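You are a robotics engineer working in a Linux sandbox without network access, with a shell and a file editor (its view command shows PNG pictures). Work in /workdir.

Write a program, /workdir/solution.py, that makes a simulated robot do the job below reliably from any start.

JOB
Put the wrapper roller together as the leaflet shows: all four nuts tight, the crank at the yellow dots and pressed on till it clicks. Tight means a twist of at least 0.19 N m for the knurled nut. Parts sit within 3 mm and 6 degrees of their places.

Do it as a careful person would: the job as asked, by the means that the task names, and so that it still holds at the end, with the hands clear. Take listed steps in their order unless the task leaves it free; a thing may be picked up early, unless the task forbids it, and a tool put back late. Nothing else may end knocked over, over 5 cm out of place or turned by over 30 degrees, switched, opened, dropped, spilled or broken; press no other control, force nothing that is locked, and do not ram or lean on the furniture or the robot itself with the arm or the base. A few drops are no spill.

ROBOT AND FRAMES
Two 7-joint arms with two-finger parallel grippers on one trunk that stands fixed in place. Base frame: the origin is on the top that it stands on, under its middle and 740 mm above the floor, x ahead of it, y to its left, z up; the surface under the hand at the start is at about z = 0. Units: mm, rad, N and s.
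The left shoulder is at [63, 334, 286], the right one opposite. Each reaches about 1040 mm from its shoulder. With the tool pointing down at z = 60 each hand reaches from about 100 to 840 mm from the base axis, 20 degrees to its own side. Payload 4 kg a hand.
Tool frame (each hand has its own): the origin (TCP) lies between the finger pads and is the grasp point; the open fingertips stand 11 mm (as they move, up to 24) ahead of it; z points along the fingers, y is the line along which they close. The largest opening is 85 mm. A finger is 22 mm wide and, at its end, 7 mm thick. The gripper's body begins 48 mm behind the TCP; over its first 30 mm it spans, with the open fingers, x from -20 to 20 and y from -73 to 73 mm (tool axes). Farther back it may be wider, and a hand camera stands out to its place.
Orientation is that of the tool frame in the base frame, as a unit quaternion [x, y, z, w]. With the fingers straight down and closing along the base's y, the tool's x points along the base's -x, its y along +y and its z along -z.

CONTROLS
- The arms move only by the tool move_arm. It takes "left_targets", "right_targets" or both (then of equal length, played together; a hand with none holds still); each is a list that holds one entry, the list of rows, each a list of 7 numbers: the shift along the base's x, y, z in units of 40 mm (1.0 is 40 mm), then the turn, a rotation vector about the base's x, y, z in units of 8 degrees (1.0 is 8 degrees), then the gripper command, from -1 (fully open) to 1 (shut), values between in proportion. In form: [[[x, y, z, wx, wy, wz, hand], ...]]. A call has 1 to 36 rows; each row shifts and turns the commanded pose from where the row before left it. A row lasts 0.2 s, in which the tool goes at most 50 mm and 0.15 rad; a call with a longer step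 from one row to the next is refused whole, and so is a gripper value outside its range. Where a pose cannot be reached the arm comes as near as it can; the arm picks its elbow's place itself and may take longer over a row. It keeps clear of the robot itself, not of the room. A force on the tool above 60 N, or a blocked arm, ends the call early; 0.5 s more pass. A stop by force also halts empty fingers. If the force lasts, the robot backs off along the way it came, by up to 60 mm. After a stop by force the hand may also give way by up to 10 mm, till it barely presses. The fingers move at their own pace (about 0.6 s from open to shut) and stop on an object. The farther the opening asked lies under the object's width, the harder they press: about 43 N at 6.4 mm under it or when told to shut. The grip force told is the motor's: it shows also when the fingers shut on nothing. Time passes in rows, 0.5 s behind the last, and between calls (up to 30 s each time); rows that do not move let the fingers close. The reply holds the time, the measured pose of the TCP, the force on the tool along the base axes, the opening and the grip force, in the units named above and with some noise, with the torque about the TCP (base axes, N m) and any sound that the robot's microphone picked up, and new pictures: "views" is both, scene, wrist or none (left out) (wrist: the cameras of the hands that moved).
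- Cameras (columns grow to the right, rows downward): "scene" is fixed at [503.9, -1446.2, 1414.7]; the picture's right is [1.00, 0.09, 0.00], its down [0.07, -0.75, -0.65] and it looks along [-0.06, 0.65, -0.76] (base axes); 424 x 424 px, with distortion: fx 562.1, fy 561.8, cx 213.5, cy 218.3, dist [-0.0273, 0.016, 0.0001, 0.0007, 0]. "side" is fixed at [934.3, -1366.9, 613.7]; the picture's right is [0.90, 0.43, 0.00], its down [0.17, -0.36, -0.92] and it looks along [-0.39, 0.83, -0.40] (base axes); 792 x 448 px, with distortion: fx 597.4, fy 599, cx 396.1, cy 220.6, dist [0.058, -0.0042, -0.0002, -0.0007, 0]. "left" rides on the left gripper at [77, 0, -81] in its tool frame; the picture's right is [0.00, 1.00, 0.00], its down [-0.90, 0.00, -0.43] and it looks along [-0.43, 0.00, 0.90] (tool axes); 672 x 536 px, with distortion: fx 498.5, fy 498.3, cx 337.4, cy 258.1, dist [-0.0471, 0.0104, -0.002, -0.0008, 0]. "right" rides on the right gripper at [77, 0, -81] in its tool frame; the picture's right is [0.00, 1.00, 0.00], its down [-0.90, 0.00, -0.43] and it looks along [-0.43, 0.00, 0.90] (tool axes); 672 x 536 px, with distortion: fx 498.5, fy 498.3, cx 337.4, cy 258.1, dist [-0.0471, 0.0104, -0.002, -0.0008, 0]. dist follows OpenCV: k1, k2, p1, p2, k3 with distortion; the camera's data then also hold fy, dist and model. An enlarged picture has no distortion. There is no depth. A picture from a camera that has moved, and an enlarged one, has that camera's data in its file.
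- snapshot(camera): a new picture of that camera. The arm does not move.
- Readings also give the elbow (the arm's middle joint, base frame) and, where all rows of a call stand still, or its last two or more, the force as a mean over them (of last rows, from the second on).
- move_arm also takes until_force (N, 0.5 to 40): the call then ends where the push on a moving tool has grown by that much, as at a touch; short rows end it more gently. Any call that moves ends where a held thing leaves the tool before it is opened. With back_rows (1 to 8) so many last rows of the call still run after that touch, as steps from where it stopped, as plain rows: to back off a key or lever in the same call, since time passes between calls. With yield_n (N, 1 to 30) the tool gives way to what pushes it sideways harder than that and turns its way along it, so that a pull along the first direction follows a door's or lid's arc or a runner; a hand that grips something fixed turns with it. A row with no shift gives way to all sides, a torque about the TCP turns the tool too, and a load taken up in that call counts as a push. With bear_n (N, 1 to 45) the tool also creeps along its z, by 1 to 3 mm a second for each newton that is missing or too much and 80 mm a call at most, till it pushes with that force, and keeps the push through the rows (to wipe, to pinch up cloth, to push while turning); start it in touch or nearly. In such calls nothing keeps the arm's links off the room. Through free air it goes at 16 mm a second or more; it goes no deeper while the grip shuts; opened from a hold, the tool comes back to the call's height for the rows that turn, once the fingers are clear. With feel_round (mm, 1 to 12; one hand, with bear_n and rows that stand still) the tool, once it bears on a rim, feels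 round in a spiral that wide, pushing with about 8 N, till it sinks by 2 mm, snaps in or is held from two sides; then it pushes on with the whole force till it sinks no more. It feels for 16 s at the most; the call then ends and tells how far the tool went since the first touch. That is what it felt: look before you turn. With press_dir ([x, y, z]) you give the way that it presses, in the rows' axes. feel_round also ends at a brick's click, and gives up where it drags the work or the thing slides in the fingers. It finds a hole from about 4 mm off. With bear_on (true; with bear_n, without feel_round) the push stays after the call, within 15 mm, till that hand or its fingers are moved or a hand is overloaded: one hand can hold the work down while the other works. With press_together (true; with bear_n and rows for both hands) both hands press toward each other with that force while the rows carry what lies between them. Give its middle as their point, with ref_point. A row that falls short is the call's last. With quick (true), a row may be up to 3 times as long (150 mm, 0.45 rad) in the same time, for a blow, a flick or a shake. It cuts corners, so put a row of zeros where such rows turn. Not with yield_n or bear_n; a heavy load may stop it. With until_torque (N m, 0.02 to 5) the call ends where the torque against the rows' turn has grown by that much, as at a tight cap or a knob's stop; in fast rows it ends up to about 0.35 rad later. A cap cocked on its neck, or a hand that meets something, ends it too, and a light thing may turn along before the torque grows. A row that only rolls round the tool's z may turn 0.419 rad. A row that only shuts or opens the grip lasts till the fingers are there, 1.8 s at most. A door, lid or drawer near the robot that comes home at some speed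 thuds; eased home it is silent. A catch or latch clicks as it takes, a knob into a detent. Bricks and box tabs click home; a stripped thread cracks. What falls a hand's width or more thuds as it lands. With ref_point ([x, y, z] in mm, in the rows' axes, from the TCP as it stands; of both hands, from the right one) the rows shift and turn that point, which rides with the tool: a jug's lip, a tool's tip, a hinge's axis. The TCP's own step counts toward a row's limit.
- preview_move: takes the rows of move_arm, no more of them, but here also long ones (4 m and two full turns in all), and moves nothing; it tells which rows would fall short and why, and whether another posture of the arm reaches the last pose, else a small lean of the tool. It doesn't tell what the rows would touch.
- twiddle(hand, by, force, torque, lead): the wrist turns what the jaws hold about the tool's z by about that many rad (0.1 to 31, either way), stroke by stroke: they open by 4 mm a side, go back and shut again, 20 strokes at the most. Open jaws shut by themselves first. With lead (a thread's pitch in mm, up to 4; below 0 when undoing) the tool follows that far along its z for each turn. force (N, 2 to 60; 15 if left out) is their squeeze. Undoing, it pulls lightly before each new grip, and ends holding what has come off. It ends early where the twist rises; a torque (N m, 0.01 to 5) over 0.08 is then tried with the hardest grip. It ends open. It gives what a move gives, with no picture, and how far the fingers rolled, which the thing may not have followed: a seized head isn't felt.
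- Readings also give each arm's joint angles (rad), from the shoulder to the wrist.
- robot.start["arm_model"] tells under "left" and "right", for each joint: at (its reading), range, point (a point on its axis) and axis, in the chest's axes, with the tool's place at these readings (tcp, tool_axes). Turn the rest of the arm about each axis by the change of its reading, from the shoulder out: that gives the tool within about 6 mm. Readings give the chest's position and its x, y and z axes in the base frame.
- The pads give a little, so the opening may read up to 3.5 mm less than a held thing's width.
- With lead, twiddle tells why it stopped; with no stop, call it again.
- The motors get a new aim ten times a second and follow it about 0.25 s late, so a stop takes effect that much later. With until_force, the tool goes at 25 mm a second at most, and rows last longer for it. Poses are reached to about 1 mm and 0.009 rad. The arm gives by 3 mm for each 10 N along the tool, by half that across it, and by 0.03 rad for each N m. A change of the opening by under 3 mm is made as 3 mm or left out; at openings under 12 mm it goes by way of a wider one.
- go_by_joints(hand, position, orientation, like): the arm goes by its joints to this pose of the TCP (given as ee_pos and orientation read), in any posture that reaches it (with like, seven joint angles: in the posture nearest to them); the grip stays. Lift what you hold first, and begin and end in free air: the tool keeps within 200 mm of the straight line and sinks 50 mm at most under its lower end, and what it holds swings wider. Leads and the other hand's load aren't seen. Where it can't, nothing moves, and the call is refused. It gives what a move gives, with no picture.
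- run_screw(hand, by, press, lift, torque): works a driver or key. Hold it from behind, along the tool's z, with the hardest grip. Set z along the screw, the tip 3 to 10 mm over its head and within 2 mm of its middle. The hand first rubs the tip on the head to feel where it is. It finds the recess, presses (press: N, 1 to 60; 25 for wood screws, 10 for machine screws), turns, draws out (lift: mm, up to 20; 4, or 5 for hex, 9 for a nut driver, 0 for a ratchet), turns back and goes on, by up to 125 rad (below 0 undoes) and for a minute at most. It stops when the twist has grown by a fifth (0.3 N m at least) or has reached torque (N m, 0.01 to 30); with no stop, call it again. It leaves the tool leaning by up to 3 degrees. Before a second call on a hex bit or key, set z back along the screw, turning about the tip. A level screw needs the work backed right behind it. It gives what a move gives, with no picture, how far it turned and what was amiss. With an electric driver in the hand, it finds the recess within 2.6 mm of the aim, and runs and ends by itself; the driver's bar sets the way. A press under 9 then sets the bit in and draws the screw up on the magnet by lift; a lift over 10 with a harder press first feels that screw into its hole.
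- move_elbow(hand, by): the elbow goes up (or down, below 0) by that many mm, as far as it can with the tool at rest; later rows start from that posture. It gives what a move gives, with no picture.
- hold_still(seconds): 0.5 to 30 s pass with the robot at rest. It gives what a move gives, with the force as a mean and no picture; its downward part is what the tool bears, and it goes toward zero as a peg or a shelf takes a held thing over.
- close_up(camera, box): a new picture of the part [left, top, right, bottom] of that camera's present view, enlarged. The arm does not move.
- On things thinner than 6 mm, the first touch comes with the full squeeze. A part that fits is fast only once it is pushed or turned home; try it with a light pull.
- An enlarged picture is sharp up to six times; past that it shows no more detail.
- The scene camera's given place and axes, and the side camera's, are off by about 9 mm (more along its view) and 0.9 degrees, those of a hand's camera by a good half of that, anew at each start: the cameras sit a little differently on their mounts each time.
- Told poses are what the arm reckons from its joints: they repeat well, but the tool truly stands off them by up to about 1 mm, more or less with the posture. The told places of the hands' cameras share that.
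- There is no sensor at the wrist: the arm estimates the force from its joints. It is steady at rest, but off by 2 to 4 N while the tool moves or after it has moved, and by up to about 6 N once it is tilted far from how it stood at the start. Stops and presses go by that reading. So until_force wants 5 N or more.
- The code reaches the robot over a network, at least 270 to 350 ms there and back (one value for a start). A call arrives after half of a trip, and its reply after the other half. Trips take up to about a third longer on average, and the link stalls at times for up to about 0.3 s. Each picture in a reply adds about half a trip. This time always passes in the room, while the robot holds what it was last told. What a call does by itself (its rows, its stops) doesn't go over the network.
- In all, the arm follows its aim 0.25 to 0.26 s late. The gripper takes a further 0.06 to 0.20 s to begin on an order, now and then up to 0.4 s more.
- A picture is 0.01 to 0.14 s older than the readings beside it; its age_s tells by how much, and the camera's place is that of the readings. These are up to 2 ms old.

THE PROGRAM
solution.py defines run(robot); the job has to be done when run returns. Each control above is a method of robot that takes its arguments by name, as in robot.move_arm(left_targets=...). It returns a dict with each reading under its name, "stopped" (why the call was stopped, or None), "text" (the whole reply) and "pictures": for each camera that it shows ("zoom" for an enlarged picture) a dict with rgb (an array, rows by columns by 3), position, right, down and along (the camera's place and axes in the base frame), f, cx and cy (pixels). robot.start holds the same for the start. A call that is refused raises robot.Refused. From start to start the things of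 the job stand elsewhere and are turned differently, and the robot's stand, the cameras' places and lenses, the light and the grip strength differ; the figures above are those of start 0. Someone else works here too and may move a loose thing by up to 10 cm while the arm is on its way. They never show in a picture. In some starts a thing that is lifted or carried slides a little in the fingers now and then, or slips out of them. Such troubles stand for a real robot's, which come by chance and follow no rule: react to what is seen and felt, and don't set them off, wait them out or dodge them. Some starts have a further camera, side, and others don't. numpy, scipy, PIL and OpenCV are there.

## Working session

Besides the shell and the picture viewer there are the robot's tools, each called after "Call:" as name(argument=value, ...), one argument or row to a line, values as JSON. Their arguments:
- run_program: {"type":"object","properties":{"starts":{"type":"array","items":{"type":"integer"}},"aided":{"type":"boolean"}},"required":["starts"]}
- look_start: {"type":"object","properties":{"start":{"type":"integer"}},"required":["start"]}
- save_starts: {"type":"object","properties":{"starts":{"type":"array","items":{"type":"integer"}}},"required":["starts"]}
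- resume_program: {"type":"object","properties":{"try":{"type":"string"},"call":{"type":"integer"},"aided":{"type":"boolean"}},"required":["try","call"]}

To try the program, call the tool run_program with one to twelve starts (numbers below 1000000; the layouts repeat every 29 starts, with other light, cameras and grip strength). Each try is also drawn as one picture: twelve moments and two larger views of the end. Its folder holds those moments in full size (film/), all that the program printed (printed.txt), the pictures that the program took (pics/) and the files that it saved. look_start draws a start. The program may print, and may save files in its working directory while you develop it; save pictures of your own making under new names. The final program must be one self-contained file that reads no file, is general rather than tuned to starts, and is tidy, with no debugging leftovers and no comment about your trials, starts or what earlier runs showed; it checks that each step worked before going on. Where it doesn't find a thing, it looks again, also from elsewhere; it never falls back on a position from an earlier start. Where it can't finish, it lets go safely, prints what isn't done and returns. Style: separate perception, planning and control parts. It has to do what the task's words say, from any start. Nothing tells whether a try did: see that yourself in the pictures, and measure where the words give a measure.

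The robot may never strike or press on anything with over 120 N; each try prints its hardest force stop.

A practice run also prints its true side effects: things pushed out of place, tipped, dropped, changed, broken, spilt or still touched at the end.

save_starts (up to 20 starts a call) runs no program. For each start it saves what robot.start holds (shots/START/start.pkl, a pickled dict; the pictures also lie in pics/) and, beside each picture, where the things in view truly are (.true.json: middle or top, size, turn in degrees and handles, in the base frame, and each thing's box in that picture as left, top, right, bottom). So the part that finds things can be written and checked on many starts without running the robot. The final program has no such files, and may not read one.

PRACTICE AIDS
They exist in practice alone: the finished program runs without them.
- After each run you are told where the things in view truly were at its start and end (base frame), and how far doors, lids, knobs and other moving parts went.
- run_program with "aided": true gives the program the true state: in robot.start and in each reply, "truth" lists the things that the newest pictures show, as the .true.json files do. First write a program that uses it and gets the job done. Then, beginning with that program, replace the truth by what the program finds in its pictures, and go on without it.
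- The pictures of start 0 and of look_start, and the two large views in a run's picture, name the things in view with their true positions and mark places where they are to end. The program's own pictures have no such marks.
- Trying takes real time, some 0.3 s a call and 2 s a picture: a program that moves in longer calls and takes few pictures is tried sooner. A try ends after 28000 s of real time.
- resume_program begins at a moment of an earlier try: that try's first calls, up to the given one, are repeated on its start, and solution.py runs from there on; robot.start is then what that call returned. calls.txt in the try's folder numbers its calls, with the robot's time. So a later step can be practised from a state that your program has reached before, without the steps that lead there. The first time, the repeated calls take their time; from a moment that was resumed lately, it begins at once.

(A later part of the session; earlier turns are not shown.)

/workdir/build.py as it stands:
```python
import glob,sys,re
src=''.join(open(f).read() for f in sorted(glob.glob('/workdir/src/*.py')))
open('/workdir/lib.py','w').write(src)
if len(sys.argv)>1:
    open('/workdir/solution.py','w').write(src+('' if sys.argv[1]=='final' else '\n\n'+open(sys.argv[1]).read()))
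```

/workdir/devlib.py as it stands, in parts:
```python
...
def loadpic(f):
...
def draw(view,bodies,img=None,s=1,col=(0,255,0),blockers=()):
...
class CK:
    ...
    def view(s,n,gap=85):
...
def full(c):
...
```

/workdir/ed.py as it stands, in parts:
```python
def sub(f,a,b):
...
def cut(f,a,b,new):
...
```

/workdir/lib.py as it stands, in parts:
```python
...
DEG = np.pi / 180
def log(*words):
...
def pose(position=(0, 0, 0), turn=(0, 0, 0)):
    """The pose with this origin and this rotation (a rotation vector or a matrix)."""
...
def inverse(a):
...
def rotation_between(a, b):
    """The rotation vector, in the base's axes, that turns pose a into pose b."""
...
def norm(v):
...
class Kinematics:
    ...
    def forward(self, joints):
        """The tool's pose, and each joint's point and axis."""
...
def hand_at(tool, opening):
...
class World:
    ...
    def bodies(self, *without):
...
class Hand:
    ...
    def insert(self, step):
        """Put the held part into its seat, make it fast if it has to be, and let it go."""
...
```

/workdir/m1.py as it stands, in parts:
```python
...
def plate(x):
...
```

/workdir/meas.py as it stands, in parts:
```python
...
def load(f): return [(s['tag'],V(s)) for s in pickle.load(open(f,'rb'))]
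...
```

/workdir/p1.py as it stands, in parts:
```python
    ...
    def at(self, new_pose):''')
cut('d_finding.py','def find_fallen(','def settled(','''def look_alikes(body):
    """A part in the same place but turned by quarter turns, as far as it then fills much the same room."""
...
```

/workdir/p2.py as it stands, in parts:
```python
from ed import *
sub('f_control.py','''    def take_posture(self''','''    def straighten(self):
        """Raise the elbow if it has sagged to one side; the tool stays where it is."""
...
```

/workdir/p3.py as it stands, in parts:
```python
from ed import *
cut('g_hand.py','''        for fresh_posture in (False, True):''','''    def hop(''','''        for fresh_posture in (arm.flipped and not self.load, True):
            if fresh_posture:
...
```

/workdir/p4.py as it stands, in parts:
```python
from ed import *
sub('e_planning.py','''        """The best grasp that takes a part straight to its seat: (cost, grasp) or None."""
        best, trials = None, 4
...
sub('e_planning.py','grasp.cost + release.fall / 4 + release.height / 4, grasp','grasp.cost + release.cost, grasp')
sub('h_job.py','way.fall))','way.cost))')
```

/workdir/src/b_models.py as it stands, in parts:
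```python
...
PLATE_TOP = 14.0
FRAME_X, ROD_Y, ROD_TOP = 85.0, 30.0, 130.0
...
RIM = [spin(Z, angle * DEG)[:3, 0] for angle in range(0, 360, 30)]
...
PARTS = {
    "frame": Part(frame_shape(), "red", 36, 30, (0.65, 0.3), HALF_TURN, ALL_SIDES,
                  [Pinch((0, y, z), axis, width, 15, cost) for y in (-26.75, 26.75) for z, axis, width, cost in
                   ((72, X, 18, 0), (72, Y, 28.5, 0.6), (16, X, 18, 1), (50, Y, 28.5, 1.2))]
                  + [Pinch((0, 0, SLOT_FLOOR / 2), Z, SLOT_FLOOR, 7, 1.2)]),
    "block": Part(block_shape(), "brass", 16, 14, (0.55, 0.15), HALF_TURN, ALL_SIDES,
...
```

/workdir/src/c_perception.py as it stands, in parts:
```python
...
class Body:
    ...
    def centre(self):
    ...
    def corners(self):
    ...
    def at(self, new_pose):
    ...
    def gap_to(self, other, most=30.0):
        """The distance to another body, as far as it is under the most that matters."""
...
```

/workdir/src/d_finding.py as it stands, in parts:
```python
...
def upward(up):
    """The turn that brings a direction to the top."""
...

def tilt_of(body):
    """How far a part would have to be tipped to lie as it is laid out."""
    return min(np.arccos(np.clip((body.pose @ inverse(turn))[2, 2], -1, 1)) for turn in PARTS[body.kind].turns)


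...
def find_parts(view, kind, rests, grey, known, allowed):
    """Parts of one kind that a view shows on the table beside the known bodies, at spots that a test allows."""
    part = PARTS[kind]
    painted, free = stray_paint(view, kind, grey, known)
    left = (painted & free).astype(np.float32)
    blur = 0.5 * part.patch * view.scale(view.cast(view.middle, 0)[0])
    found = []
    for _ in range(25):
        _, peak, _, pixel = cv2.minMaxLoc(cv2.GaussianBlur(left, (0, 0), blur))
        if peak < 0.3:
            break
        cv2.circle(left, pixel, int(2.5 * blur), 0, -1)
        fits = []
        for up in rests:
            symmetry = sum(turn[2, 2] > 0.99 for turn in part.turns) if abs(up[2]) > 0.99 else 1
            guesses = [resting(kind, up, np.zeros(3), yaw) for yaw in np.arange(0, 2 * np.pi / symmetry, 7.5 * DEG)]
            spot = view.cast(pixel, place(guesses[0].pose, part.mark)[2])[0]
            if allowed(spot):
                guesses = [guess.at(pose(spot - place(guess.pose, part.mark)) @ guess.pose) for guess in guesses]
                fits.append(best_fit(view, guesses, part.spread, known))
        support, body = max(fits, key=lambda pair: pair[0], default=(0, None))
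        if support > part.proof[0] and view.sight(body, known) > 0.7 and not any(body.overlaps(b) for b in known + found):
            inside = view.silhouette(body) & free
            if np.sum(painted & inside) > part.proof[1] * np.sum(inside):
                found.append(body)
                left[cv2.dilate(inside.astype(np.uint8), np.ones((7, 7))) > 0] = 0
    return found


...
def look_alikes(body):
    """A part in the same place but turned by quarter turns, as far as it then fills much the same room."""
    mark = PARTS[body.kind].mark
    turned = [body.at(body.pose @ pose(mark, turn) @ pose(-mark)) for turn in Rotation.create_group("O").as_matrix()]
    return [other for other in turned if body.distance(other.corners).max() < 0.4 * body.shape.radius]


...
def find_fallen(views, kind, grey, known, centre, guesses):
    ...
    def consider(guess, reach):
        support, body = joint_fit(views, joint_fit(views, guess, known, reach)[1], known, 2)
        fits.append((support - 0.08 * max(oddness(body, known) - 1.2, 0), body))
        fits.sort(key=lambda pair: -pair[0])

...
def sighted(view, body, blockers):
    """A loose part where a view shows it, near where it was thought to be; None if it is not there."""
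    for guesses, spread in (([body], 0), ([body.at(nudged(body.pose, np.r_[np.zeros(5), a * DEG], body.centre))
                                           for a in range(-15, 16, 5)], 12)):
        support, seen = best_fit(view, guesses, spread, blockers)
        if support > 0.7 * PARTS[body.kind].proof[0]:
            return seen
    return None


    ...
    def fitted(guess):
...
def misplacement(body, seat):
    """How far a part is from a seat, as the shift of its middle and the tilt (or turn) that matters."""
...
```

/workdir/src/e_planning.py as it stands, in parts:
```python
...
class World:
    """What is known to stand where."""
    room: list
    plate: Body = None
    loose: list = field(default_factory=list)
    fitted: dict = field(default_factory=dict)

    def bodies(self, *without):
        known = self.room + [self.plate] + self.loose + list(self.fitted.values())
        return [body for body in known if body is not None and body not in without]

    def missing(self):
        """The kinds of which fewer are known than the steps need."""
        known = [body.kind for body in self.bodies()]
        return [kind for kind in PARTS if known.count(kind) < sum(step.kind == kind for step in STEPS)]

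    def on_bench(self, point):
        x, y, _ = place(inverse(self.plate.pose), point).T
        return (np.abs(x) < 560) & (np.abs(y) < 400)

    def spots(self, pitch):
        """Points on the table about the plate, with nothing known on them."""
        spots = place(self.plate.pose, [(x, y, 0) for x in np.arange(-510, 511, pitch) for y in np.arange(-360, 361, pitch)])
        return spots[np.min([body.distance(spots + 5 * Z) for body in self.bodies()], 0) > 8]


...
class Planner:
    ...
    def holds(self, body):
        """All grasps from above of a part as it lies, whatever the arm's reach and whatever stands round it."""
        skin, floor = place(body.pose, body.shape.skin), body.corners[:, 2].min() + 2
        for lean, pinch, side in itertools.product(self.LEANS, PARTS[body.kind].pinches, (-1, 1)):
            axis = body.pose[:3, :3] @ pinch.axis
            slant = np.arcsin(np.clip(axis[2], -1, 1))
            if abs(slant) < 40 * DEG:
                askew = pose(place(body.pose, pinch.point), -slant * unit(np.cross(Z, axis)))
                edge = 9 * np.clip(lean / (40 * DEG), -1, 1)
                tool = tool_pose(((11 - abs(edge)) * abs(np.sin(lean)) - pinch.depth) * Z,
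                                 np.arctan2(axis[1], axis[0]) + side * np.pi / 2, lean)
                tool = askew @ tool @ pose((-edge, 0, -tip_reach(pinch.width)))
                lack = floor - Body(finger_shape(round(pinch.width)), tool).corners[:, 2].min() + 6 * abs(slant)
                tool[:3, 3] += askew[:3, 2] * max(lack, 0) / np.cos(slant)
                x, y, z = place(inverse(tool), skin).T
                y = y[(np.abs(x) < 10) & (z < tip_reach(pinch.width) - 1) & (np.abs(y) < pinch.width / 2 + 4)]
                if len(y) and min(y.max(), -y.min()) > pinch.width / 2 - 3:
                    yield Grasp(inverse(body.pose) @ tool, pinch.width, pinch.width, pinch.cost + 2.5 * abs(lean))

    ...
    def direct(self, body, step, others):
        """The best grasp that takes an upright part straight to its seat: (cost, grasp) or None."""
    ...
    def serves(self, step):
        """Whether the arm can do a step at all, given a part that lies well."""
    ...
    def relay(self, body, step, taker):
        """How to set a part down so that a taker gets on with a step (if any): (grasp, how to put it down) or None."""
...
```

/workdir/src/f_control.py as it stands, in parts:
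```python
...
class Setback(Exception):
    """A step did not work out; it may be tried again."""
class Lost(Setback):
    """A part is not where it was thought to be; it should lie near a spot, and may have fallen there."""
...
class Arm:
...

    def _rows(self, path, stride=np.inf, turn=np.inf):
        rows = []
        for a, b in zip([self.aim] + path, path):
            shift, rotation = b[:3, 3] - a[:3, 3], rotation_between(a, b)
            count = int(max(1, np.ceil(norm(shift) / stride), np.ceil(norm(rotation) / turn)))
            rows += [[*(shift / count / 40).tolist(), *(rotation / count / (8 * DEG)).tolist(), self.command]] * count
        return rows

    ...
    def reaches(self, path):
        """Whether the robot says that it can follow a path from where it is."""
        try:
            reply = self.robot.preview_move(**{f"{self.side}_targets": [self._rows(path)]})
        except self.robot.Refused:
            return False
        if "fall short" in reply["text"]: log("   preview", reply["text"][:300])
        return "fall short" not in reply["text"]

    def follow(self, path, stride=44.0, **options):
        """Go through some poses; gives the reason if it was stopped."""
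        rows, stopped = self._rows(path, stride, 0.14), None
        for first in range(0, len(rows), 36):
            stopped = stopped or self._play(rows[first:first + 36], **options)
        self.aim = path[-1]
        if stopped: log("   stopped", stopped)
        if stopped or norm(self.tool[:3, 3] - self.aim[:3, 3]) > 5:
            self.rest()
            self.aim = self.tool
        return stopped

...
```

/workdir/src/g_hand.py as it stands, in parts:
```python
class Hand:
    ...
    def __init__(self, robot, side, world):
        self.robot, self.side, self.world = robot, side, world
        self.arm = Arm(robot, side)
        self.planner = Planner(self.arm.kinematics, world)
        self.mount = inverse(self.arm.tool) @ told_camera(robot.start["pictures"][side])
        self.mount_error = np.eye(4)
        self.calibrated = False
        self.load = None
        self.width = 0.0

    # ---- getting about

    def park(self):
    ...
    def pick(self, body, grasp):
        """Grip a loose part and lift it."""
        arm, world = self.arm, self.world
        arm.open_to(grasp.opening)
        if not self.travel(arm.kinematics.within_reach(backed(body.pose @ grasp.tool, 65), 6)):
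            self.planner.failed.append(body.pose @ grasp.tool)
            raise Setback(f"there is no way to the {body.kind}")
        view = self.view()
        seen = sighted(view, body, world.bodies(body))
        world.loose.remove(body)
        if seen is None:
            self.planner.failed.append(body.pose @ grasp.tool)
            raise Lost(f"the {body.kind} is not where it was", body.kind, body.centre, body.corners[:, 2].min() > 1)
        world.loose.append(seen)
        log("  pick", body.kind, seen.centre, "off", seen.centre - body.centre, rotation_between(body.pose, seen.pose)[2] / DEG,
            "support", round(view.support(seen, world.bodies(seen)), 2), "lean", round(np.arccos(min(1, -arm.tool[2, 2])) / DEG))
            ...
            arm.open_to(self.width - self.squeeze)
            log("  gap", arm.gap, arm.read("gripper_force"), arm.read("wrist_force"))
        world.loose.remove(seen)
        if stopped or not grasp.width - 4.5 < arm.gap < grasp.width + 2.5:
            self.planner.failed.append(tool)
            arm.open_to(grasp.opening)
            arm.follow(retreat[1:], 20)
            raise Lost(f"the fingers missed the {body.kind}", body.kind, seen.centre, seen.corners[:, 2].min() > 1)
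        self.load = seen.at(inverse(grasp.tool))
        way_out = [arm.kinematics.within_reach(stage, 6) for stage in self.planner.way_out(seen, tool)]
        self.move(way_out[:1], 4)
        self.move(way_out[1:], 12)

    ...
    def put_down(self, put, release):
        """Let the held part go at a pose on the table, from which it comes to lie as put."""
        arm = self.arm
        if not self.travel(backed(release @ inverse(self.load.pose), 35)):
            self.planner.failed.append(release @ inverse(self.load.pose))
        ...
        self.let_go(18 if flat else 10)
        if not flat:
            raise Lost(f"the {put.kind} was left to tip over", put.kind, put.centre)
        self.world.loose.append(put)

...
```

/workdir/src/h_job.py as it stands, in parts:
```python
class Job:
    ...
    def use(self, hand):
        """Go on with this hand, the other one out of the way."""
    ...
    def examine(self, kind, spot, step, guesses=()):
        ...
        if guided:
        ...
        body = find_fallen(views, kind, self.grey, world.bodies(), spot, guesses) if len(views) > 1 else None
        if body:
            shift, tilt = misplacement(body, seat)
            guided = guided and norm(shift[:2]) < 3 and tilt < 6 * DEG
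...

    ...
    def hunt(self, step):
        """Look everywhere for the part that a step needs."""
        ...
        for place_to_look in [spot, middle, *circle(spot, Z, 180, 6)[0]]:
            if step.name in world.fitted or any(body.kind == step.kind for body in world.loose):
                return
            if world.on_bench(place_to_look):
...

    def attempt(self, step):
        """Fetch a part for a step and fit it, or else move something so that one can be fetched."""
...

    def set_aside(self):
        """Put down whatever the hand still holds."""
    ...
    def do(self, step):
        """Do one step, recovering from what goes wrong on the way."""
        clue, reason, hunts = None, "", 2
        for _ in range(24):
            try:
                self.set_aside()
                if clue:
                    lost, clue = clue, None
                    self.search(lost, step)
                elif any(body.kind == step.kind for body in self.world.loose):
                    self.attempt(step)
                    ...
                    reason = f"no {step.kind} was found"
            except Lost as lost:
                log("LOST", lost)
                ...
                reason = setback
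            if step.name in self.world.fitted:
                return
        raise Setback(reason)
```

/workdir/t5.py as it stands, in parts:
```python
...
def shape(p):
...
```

```bash
cd /workdir; grep -E "^(18[1-7]) " runs/032_start28/calls.txt | cut -c1-330; awk '$1>=181&&$1<=187' runs/032_start28/trace.txt | cut -c1-150;  sed -n 133,146p runs/032_start28/log.txt | cut -c1-150; awk '$1>=340&&$1<=362' runs/032_start28/trace.txt | cut -c1-170
```

```text
181 335.9 s snapshot
182 338.5 s move_arm
183 340.1 s move_arm
184 344.0 s go_by_joints
185 348.7 s go_by_joints
186 350.1 s move_arm
187 350.5 s preview_move
182 move_arm 338.5 [208.1, -166.0, 249.7] [1.794, 0.37, 0.51, 1.71, 0.061, 0.789, -0.672] 85.1 0.0 [1.7, -0.1, -0.3] None
183 move_arm 340.1 [188.0, -185.0, 378.9] [1.81, 0.318, 0.487, 1.344, 0.087, 1.206, -0.679] 85.1 0.1 [1.2, -1.4, -0.5] None
184 go_by_joints 344.0 [311.0, 70.2, 969.4] [0.799, -0.297, 0.002, 0.89, -0.003, 0.911, -0.681] 85.1 0.0 [3.5, -2.9, 0.7] None
186 go_by_joints 348.7 [433.1, -186.9, 339.4] [0.351, 0.215, -0.014, 1.511, 0.003, 1.417, 0.0] 26.4 0.0 [1.1, -0.6, 1.3] None
187 move_arm 350.1 [433.4, -187.2, 339.7] [0.351, 0.213, -0.014, 1.51, 0.002, 1.417, 0.0] 46.4 0.0 [1.2, -0.6, 1.2] None
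STEP upper dotted block call 333
  RELAY block left [191.08 -62.8   16.5 ]
USE left
  pick block [  80.82 -243.61   16.5 ] off [ 0.98 -0.66 -0.  ] 0.39 support 0.88 lean 20
  gap 32.9 38.8 [ 0.6 -0.7 -2.1]
SETBACK the left arm did not get there (None)
== CHECKPOINT e353 call 353 t 649.0 real 526
SETBACK the left arm did not get there (None)
== CHECKPOINT e356 call 356 t 652.5 real 528
  load [-0.14  1.11  0.09] [-0.21  0.08 -0.03] 0.88 32.9
   stopped stopped in row 7 (left hand): the force on the tool changed by as much as was asked; the commanded pose now lies on the row's line, as far 
  put down block [166.24 -87.45  16.5 ] [0. 0. 1.] True [0.14 0.49 0.24]
USE right
  pick block [166.9  -85.93  16.5 ] off [ 0.66  1.52 -0.  ] -0.39 support 0.83 lean 10
340 move_arm 623.2 [69.2, -218.4, 102.8] [1.354, 0.672, -0.438, 1.778, 0.855, 0.593, 1.941] 53.2 0.0 [0.2, -0.7, -1.2] None
341 hold_still 624.6 [69.6, -218.7, 102.6] [1.353, 0.674, -0.438, 1.777, 0.855, 0.593, 1.941] 53.2 0.1 [0.1, -0.6, -1.3] None
344 move_arm 627.2 [73.7, -225.9, 84.2] [1.367, 0.714, -0.408, 1.765, 0.885, 0.565, 1.911] 53.2 0.0 [1.5, -0.2, -1.4] None
345 move_arm 629.8 [79.9, -240.9, 42.1] [1.4, 0.806, -0.344, 1.737, 0.955, 0.496, 1.854] 53.2 0.1 [1.9, -1.8, -1.9] None
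346 move_arm 631.3 [79.9, -240.4, 40.7] [1.403, 0.803, -0.332, 1.749, 0.969, 0.475, 1.838] 53.2 0.1 [0.2, -1.5, -2.0] None
347 move_arm 632.8 [79.8, -240.6, 40.9] [1.401, 0.803, -0.333, 1.749, 0.967, 0.473, 1.838] 32.9 38.8 [0.6, -0.7, -2.1] None
348 move_arm 634.1 [80.2, -240.5, 47.0] [1.391, 0.798, -0.356, 1.737, 0.946, 0.506, 1.866] 32.9 39.0 [1.5, -0.2, -3.5] None
349 move_arm 635.4 [77.0, -232.9, 68.5] [1.374, 0.752, -0.391, 1.752, 0.918, 0.543, 1.888] 32.9 39.2 [-0.9, 0.1, -2.2] None
351 move_arm 644.0 [181.7, -111.8, 99.5] [1.14, 0.618, -0.038, 1.756, -0.244, 0.806, 0.161] 32.9 38.8 [1.4, -0.8, -2.1] None
352 move_arm 647.7 [207.3, -63.9, 83.1] [1.155, 0.681, 0.232, 1.766, -0.511, 0.983, -0.62] 32.9 38.8 [0.3, 1.0, 17.8] None
353 hold_still 649.0 [207.3, -63.9, 83.1] [1.155, 0.681, 0.232, 1.765, -0.51, 0.983, -0.62] 32.9 39.0 [0.3, 1.0, 17.8] None
355 move_arm 651.2 [182.3, -86.6, 65.1] [1.189, 0.728, 0.194, 1.749, -0.546, 0.944, -0.642] 32.9 38.6 [2.6, -1.0, -2.1] None
356 hold_still 652.5 [181.7, -86.6, 65.4] [1.19, 0.726, 0.194, 1.751, -0.546, 0.942, -0.644] 32.9 38.2 [2.4, -0.7, -2.2] None
358 move_arm 654.8 [181.9, -86.6, 73.1] [1.21, 0.709, 0.218, 1.752, -0.55, 0.956, -0.654] 32.9 38.4 [1.1, 0.2, -1.5] None
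359 hold_still 656.1 [182.1, -86.8, 73.2] [1.21, 0.709, 0.218, 1.751, -0.548, 0.956, -0.654] 32.9 38.7 [1.1, 0.1, -1.6] None
361 move_arm 658.9 [170.1, -85.7, 48.3] [1.216, 0.747, 0.194, 1.785, -0.578, 0.883, -0.635] 32.9 38.9 [1.7, 0.7, -3.0] None
362 move_arm 661.5 [170.4, -86.0, 41.1] [1.211, 0.761, 0.187, 1.787, -0.585, 0.867, -0.627] 32.9 38.9 [1.6, -0.8, -0.6] stopped in row 7 (left hand): the force on the too
```

```bash
cd /workdir; export OMP_NUM_THREADS=1 OPENBLAS_NUM_THREADS=1; cat > /tmp/f.py <<'E'
import sys; sys.path.insert(0,'/workdir')
from devlib import *
for e in ('e353','e356'):
    c=CK(f'032_start28/ck_{e}.pkl','left'); P=full(c); t=c.d['hands']['left']['aim']; h=hand_at(t,33); ld=c.load.at(t@c.load.pose)
    print(t[:3,3],t[:3,2],t[:3,0],c.world.plate.pose[:3,3],ld.corners[:,2].min())
    print([(b.kind,b.centre.round(),round(h.gap_to(b,60)),round(ld.gap_to(b,60))) for b in c.world.bodies() if h.gap_to(b,60)<60])
    j=np.array(c.d['hands']['left']['reading']['left_joint angles']); print(P.kinematics.forward(j)[1].round())
E
timeout 200 python3 /tmp/f.py; ls runs/032_start28/film | head -20; tail -12 runs/032_start28/printed.txt | cut -c1-300
```

```text
[207.3 -63.9  83.1] [-0.33  0.   -0.94] [ 0.94  0.   -0.33] [ 285.83 -243.49    0.31] 42.01004085588681
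[('plate', array([ 286., -243.,   66.]), 31, 60), ('ramp', array([194.,  31.,  29.]), 24, 48), ('frame', array([ 226., -183.,   59.]), 30, 60), ('block', array([ 226., -183.,   53.]), 60, 60), ('drive roller', array([ 289., -247.,   62.]), 56, 60), ('block', array([ 226., -183.,   86.]), 46, 60)]
[[ 60. 330. 157.]
 [ 65. 332. 286.]
 [124. 214. 449.]
 [172.  89. 612.]
 [262. -14. 454.]
 [311. -65. 375.]
 [255. -64. 217.]]
[181.7 -86.6  65.4] [-0.35 -0.   -0.94] [ 0.94 -0.   -0.35] [ 285.83 -243.49    0.31] 24.47640140113559
[('cradle', array([ 405., -118.,   16.]), 56, 60), ('plate', array([ 286., -243.,   66.]), 23, 60), ('pressure roller', array([424., -89.,  29.]), 59, 60), ('ramp', array([194.,  31.,  29.]), 39, 60), ('nut', array([ 99., -25.,   7.]), 49, 60), ('frame', array([ 226., -183.,   59.]), 19, 60), ('block', array([ 226., -183.,   53.]), 29, 60), ('drive roller', array([ 289., -247.,   62.]), 23, 58), ('block', array([ 226., -183.,   86.]), 18, 60)]
[[ 60. 330. 157.]
 [ 65. 332. 286.]
 [123. 205. 443.]
 [169.  72. 599.]
 [247. -33. 437.]
 [289. -85. 355.]
 [231. -86. 198.]]
00_0s.png
01_51s.png
02_122s.png
03_179s.png
04_288s.png
05_443s.png
06_678s.png
07_883s.png
08_1152s.png
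09_1393s.png
10_1840s.png
11_2173s.png
```

```bash
cd /workdir; export OMP_NUM_THREADS=1 OPENBLAS_NUM_THREADS=1; ls runs/032_start28/pics | grep left.png | tr '\n' ' '; cat > /tmp/f.py <<'E'
import sys; sys.path.insert(0,'/workdir')
from devlib import *
c=CK(f'032_start28/ck_e356.pkl','left'); fs=sorted(glob.glob(c.dir+'/pics/*_left.png'))
for f in fs:
    p=loadpic(f); 
    if abs(p['position'][0]-280)<40 and abs(p['position'][1]+87)<10: print(f,p['position']); g=f
v=c.view(g,33); im=draw(v,c.world.loose)
fl=cv2.imread(c.dir+'/film/06_678s.png'); fl=cv2.resize(fl,(int(fl.shape[1]*536/fl.shape[0]),536))
cv2.imwrite('v/f.png',np.hstack([im,fl]))
E
timeout 200 python3 /tmp/f.py
```

```text
000_left.png 149_left.png 153_left.png 158_left.png 162_left.png 167_left.png 172_left.png 178_left.png 191_left.png 199_left.png 208_left.png 213_left.png 386_left.png 405_left.png /workdir/runs/032_start28/pics/405_left.png [282.5, -85.3, 124.5]
```

View /workdir/v/f.png

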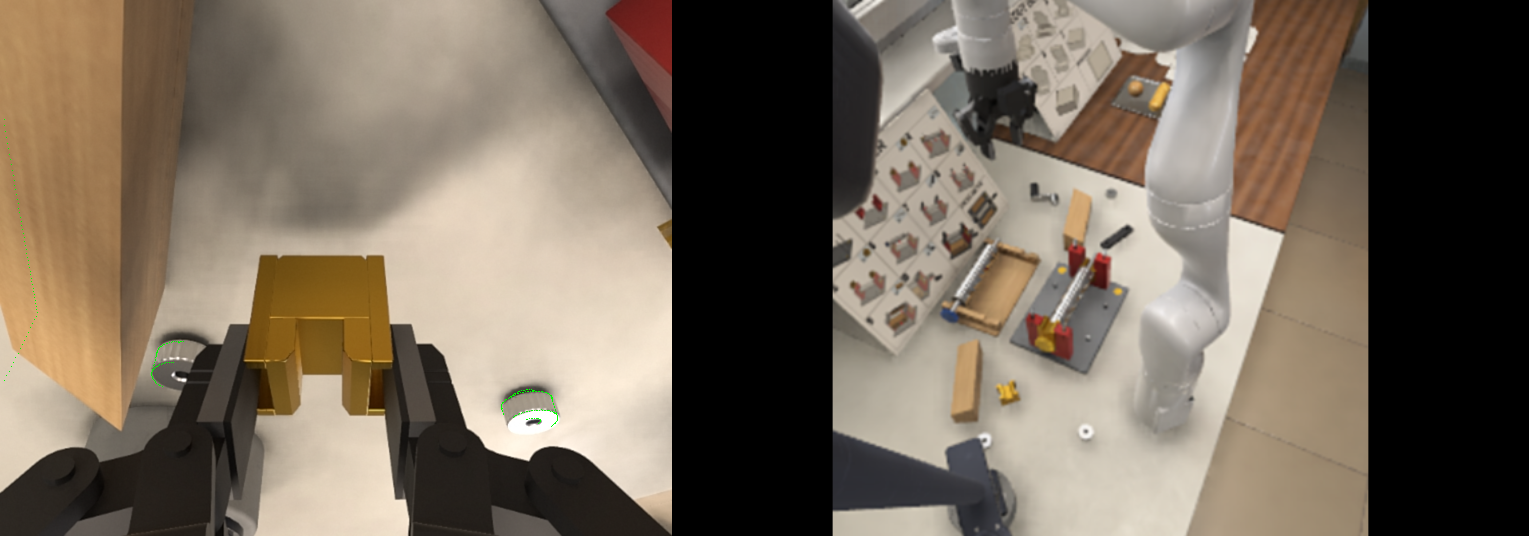

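```bash
cd /workdir; grep -n -E "LOST|pick ramp|pick block|survey" runs/032_start28/log.txt | cut -c1-150; for r in runs/03[012]_start*; do echo -n "$(basename $r): "; awk '/^STEP/{n++; s=$0} /not where it was|otherwise than/{printf "%d(%s) ", n, $3}' $r/log.txt; echo; done | grep "("
```

```text
2:survey 534 ['block', 'nut']
3:survey 427 ['block', 'nut']
4:survey 393 ['block', 'nut']
5:survey 305 ['nut']
6:survey 205 []
40:  pick block [272.58  74.17  16.5 ] off [ 0.29 -1.85  0.  ] 0.6 support 0.45 lean 0
58:  pick block [ 421.31 -498.45   16.5 ] off [-0.23  2.75 -0.  ] -1.12 support 0.79 lean 0
104:  pick block [ 685.49 -335.67   16.5 ] off [ 0.15 -0.56 -0.  ] 0.75 support 0.78 lean 0
107:LOST the block slipped out of the fingers
111:  pick block [ 685.96 -336.67   16.5 ] off [ 0.37 -0.39 -0.  ] 0.06 support 0.78 lean 0
136:  pick block [  80.82 -243.61   16.5 ] off [ 0.98 -0.66 -0.  ] 0.39 support 0.88 lean 20
146:  pick block [166.9  -85.93  16.5 ] off [ 0.66  1.52 -0.  ] -0.39 support 0.83 lean 10
278:  pick ramp [ 495.33 -332.42   29.  ] off [-0.3  -0.01  0.  ] 0.06 support 0.94 lean 20
290:LOST the ramp is not where it was
292:survey 86 ['ramp']
293:survey 2 []
294:  pick ramp [258.88 -30.92  29.  ] off [-0.43 -0.22  0.  ] 0.1 support 0.98 lean 0
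309:LOST the crank slipped out of the fingers
313:survey 63 []
030_start1003: 3(block) 
032_start11: 16(ramp) 
032_start2003: 0(nut) 0(bar) 0(ramp) 0(block) 
032_start2005: 0(frame) 0(ramp) 
032_start25: 7(block) 
032_start28: 16(ramp) 
032_start5: 16(ramp) 
```

```bash
cd /workdir; grep -h -i -o "hardest[^.]*" runs/0[23]*/printed.txt runs/0[23]*/*.json runs/0[23]*/calls.txt 2>/dev/null | sort | uniq -c | sort -rn | head; ls runs/032_start28; grep -h "60 N\|above" runs/03*/log.txt | cut -c1-160 | sort | uniq -c | head
```

```text
calls.txt
ck_0.pkl
ck_1.pkl
ck_10.pkl
ck_11.pkl
ck_12.pkl
ck_13.pkl
ck_14.pkl
ck_15.pkl
ck_16.pkl
ck_17.pkl
ck_2.pkl
ck_3.pkl
ck_4.pkl
ck_5.pkl
ck_6.pkl
ck_7.pkl
ck_8.pkl
ck_9.pkl
ck_e185.pkl
ck_e282.pkl
ck_e353.pkl
ck_e356.pkl
ck_e687.pkl
ck_e739.pkl
film
film.png
log.txt
pics
printed.txt
solution.py
trace.txt
      1   screw 0.0 the force on the tool passed its limit at 60 N (the readings are from after the stop); the commanded pose is now the measured one [-0.17  0.91 33.39
```

```bash
cd /workdir; export OMP_NUM_THREADS=1 OPENBLAS_NUM_THREADS=1; cat > /tmp/p.py <<'E'
import sys; sys.path.insert(0,'/workdir')
from ed import *
sub('f_control.py','''    def _rows(self, path, stride=np.inf, turn=np.inf):
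        rows = []
        for a, b in zip([self.aim] + path, path):
            shift, rotation = b[:3, 3] - a[:3, 3], rotation_between(a, b)
            count = int(max(1, np.ceil(norm(shift) / stride), np.ceil(norm(rotation) / turn)))
''','''    def _rows(self, path, stride=np.inf, turn=np.inf, sink=np.inf):
        """Rows that shift and turn by no more than is given; down among the things, they sink less."""
        rows = []
        for a, b in zip([self.aim] + path, path):
            shift, rotation = b[:3, 3] - a[:3, 3], rotation_between(a, b)
            descent = min(a[2, 3], 2 * ROD_TOP) - b[2, 3]
            count = int(np.ceil(max(1, norm(shift) / stride, norm(rotation) / turn, descent / sink)))
''')
sub('f_control.py','self._rows(path, stride, 0.14), None','self._rows(path, stride, 0.14, 12), None')
sub('f_control.py','''        except self.robot.Refused:
            return False
        self.aim = self.tool
''','''        except self.robot.Refused as refusal:
            log("   refused", refusal)
            return False
        self.aim = self.tool
''')
sub('e_planning.py','''if len(y) and min(y.max(), -y.min()) > pinch.width / 2 - 3:''','''if len(y) and min(y.max(), -y.min()) > pinch.width / 2 - 3 and np.ptp(y) < pinch.width + 1.5:''')
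sub('e_planning.py','''    fitted: dict = field(default_factory=dict)
''','''    fitted: dict = field(default_factory=dict)
    mirages: list = field(default_factory=list)
''')
sub('e_planning.py','''    def spots(self, pitch):''','''    def on_plate(self, body):
        return body.corners[:, 2].max() > PLATE_TOP and body.gap_to(self.plate) < 2 or any(
            body.gap_to(other) < 2 for other in self.fitted.values())

    def is_mirage(self, body):
        """Whether a part was twice believed to lie just there, and did not."""
        return sum(norm(body.centre - spot) < 6 for spot in self.mirages) > 1

    def spots(self, pitch):''')
sub('d_finding.py','''def tilt_of(body):''','''def faintness(body):
    """How much less of its outline a part shows as it lies: a nut on its rim is as dark as its shadow."""
    return 0.1 * (1 - abs(body.pose[2, 2])) if body.kind == "nut" else 0.0


def tilt_of(body):''')
sub('d_finding.py','''        if support > part.proof[0] and view.sight''','''        if body and support + faintness(body) > part.proof[0] and view.sight''')
sub('d_finding.py','''fits.append((support - 0.08 * max''','''fits.append((support + faintness(body) - 0.08 * max''')
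sub('d_finding.py','''        if support > 0.7 * PARTS[body.kind].proof[0]:''','''        if support + faintness(seen) > 0.7 * PARTS[body.kind].proof[0]:''')
sub('d_finding.py','''    mark = PARTS[body.kind].mark
    turned = [body.at(body.pose @ pose(mark, turn) @ pose(-mark)) for turn in Rotation.create_group("O").as_matrix()]
''','''    mark, turns = PARTS[body.kind].mark, [pose(turn=turn) for turn in Rotation.create_group("O").as_matrix()]
    if body.kind == "nut":
        turns = [upward(-Z)] + [inverse(upward(way)) for way in RIM]
    turned = [body.at(body.pose @ pose(mark) @ turn @ pose(-mark)) for turn in turns]
''')
sub('g_hand.py','''        self.width = 0.0

''','''        self.width = 0.0
        self.unsure = False

''')
sub('g_hand.py','''            self.planner.failed.append(body.pose @ grasp.tool)
            raise Lost(f"the {body.kind} is not''','''            self.planner.failed.append(body.pose @ grasp.tool)
            world.mirages.append(body.centre)
            raise Lost(f"the {body.kind} is not''')
sub('g_hand.py','''        self.load = seen.at(inverse(grasp.tool))
''','''        self.load = seen.at(inverse(grasp.tool))
        self.unsure = tilt_of(seen) > 2 * DEG
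''')
sub('g_hand.py','''        if not flat:
            raise Lost(f"the {put.kind} was left to tip over", put.kind, put.centre)''','''        if self.unsure or not flat:
            raise Lost(f"the {put.kind} was left to find its rest", put.kind, put.centre)''')
sub('h_job.py','''        if body:
            shift, tilt = misplacement(body, seat)''','''        if body and not world.is_mirage(body):
            shift, tilt = misplacement(body, seat)''')
sub('h_job.py','''            if step.name in world.fitted or any(body.kind == step.kind for body in world.loose):
                return''','''            if step.kind not in world.missing():
                return''')
cut('h_job.py','    def attempt(self, step):','    def set_aside','''    def fit_one(self, step, parts, taker):
        """Take the handiest of some parts straight to its seat; gives False if none lies well for that."""
        world = self.world
        plans = [(plan[0] + norm(body.centre - world.plate.centre) / 1000, plan[1], body) for body in parts
                 for plan in [taker.planner.direct(body, step, world.bodies(body))] if plan]
        if plans:
            _, grasp, body = min(plans, key=lambda plan: plan[0])
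            self.use(taker)
            taker.pick(body, grasp)
            taker.insert(step)
        return bool(plans)

    def move_one(self, step, parts, taker):
        """Set one of some parts down where it lies better for a step (if any); gives False if there is no way."""
        for body, hand in itertools.product(parts, (self.right, self.left)):
            plan = hand.planner.relay(body, step, taker.planner)
            if plan:
                log("  RELAY", body.kind, hand.side, plan[1][0].centre)
                self.use(hand)
                hand.pick(body, plan[0])
                hand.put_down(*plan[1])
                return True
        return False

    def attempt(self, step):
        """Fit a part for a step, or else move something so that one can be fitted; fallen parts come first."""
        world = self.world
        parts = [body for body in world.loose if body.kind == step.kind]
        strays = [body for body in parts if world.on_plate(body)]
        for group in (strays, [body for body in parts if body not in strays]):
            for taker in (hand for hand in (self.right, self.left) if group and hand.planner.serves(step)):
                blockers = (other for body in group for other in self.right.planner.blockers(body))
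                if self.fit_one(step, group, taker) or self.move_one(step, group, taker) \\
                        or group is strays and self.move_one(None, group, taker) or self.move_one(None, blockers, taker):
                    return
        raise Setback(f"no {step.kind} can be gripped")

''')
cut('h_job.py','''                elif any(body.kind == step.kind for body in self.world.loose):''','''            except Lost''','''                elif step.kind in world.missing() and hunts > at_hand:
                    hunts -= 1
                    self.hunt(step)
                elif at_hand:
                    self.attempt(step)
                else:
                    reason = f"no {step.kind} was found"
''')
sub('h_job.py','''        clue, reason, hunts = None, "", 2
        for _ in range(24):
            try:
                self.set_aside()
''','''        world, clue, reason, hunts = self.world, None, "", 2
        for _ in range(24):
            try:
                self.set_aside()
                at_hand = any(body.kind == step.kind for body in world.loose)
''')
sub('h_job.py','''            if step.name in self.world.fitted:
                return
        raise''','''            if step.name in world.fitted:
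                return
        raise''')
E
python3 /tmp/p.py; python3 build.py; cat t4.py | head -30; cat t9.py | head -30
```

```text
from devlib import *
import sys,time
for s in map(int,sys.argv[1:]):
    K,W=truth_world(s); st=pickle.load(open(f'/workdir/shots/{s}/start.pkl','rb')); PP={'R':Planner(K,W),'L':Planner(Kinematics(st,'left'),W)}; out=[]; t0=time.time()
    for step in STEPS:
      for rep in range(4):
        c=[b for b in W.loose if b.kind==step.kind]
        if not c: break
        done=None
        for n,P in PP.items():
            if not P.serves(step): continue
            plans=[(p[0],i,p[1]) for i,b in enumerate(c) for p in [P.direct(b,step,W.bodies(b))] if p]
            if plans:
                cost,i,g=min(plans); b=c[i]; t=b.pose@g.tool; lean=np.arccos(-t[2,2])/DEG
                if cost>1.5 or n=='L': out.append(f'{n}:{step.kind[:5]}:{cost:.1f}/{lean:.0f}/{g.opening-g.width:.0f}')
                W.loose.remove(b); W.fitted[step.name]=b.at(W.plate.pose@step.seat); done='fit'; break
            for b,pu in itertools.chain(((b,step) for b in c),((o,None) for b in c for o in PP['R'].blockers(b))):
                for m,Q in PP.items():
                    r=Q.relay(b,pu,P)
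                    if r: out.append(f'RELAY{m}{n} {b.kind}/{np.arccos(-(b.pose@r[0].tool)[2,2])/DEG:.0f}'); W.loose.remove(b); W.loose.append(r[1][0]); done='relay'; break
                if done: break
            if done: break
        if not done: out.append(f'FAIL {step.name}'); W.loose.remove(c[0]); W.fitted[step.name]=c[0].at(W.plate.pose@step.seat)
        if done!='relay': break
    print(s,f'{time.time()-t0:.0f}s',' '.join(out),flush=True)
from devlib import *
import sys,time
rng=np.random.default_rng(int(sys.argv[1])); kinds=sys.argv[2].split(',')
for kind in kinds:
  for up in PARTS[kind].rests[:6]:
    if kind=='nut' and abs(up[1])>0.1: continue
    s=int(rng.choice([0,1,2,3,4,5,6,7,9,10,11,13,20,21])); K,W=truth_world(s); P=Planner(K,W)
    i=[j for j,t in enumerate(STEPS) if t.kind==kind][-1]; step=STEPS[i]
    for t in STEPS[:i+1]:
        c=[b for b in W.loose if b.kind==t.kind]
        if c: b0=c[0]; W.loose.remove(b0)
        if t is not step: W.fitted[t.name]=Body(PARTS[t.kind].shape,W.plate.pose@t.seat,t.kind)
    while True:
        b=resting(kind,up,place(W.plate.pose,(rng.uniform(-300,300),rng.uniform(-170,200),0)),rng.uniform(0,6.3))
        if clearance(b,W.bodies())>1 and norm((b.centre-K.shoulder)[:2])>200: break
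    W.loose.append(b); out=[]; t0=time.time()
    for rep in range(5):
        p=P.direct(b,step,W.bodies(b))
        if p: out.append('direct %.0f'%(np.arccos(-(b.pose@p[1].tool)[2,2])/DEG)); break
        r=P.relay(b,step,P)
        if not r:
            B=P.blockers(b); r=B and P.relay(B[0],None,P)
            if r: out.append('blocker '+B[0].kind); W.loose.remove(B[0]); W.loose.append(r[1][0]); continue
            out.append('FAIL '+str([(o.kind,round(o.gap_to(b,60))) for o in W.bodies(b) if o.gap_to(b,60)<60])); break
        g,(put,there)=r
        out.append('relay[w%.0f lean %.0f->%.0f tip %.0f h%.1f up %s]'%(g.width,np.arccos(-(b.pose@g.tool)[2,2])/DEG,np.arccos(-(there@g.tool)[2,2])/DEG,norm(rotation_between(there,put.pose))/DEG,b.at(there).corners[:,2].min(),put.pose[2,:3].round(1)))
        W.loose.remove(b); b=put; W.loose.append(b)
    print(kind,up.round(1),s,f'{time.time()-t0:.0f}s',' '.join(out),flush=True)
```

```bash
cd /workdir; export OMP_NUM_THREADS=1 OPENBLAS_NUM_THREADS=1; python3 build.py x_dev.py; (timeout 280 python3 t4.py 0 9 12 19 22 | cut -c1-200) & (timeout 280 python3 t9.py 1 ramp,block | cut -c1-200); wait
```

```text
ramp [0. 0. 1.] 6 1s direct 0
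ramp [1. 0. 0.] 7 1s relay[w40 lean 45->45 tip 0 h0.0 up [0. 0. 1.]] direct 0
ramp [-1. -0. -0.] 6 2s relay[w40 lean 20->61 tip 9 h0.0 up [0. 0. 1.]] direct 0
ramp [0. 1. 0.] 13 2s relay[w58 lean 58->32 tip 0 h0.0 up [1. 0. 0.]] relay[w40 lean 32->58 tip 0 h0.0 up [0. 0. 1.]] direct 0
ramp [-0. -1. -0.] 4 2s relay[w55 lean 45->45 tip 0 h0.0 up [-1.  0.  0.]] relay[w40 lean 32->58 tip 0 h0.0 up [0. 0. 1.]] direct 0
ramp [-0.   0.5 -0.9] 7 2s relay[w40 lean 52->45 tip 0 h0.0 up [1. 0. 0.]] relay[w40 lean 32->58 tip 0 h0.0 up [0. 0. 1.]] direct 0
block [0. 0. 1.] 3 0s direct 0
block [1. 0. 0.] 9 1s relay[w33 lean 45->45 tip 0 h0.0 up [0. 0. 1.]] direct 0
block [0. 1. 0.] 20 1s relay[w26 lean 32->58 tip 0 h0.0 up [0. 0. 1.]] direct 0
block [-0. -1. -0.] 0 1s relay[w26 lean 45->45 tip 0 h0.0 up [0. 0. 1.]] direct 0
block [-1. -0. -0.] 6 1s relay[w33 lean 10->62 tip 18 h0.0 up [0. 0. 1.]] direct 0
block [-0. -0. -1.] 20 1s relay[w26 lean 45->45 tip 0 h0.0 up [0. 1. 0.]] relay[w26 lean 45->45 tip 0 h0.0 up [0. 0. 1.]] direct 0
0 24s RELAYRR block/20 R:nut:1.7/32/14
9 25s RELAYRR block/45 RELAYRR block/45 RELAYRR ramp/32
12 29s RELAYRR block/0
19 15s RELAYRR block/10
22 15s RELAYRR block/20
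```

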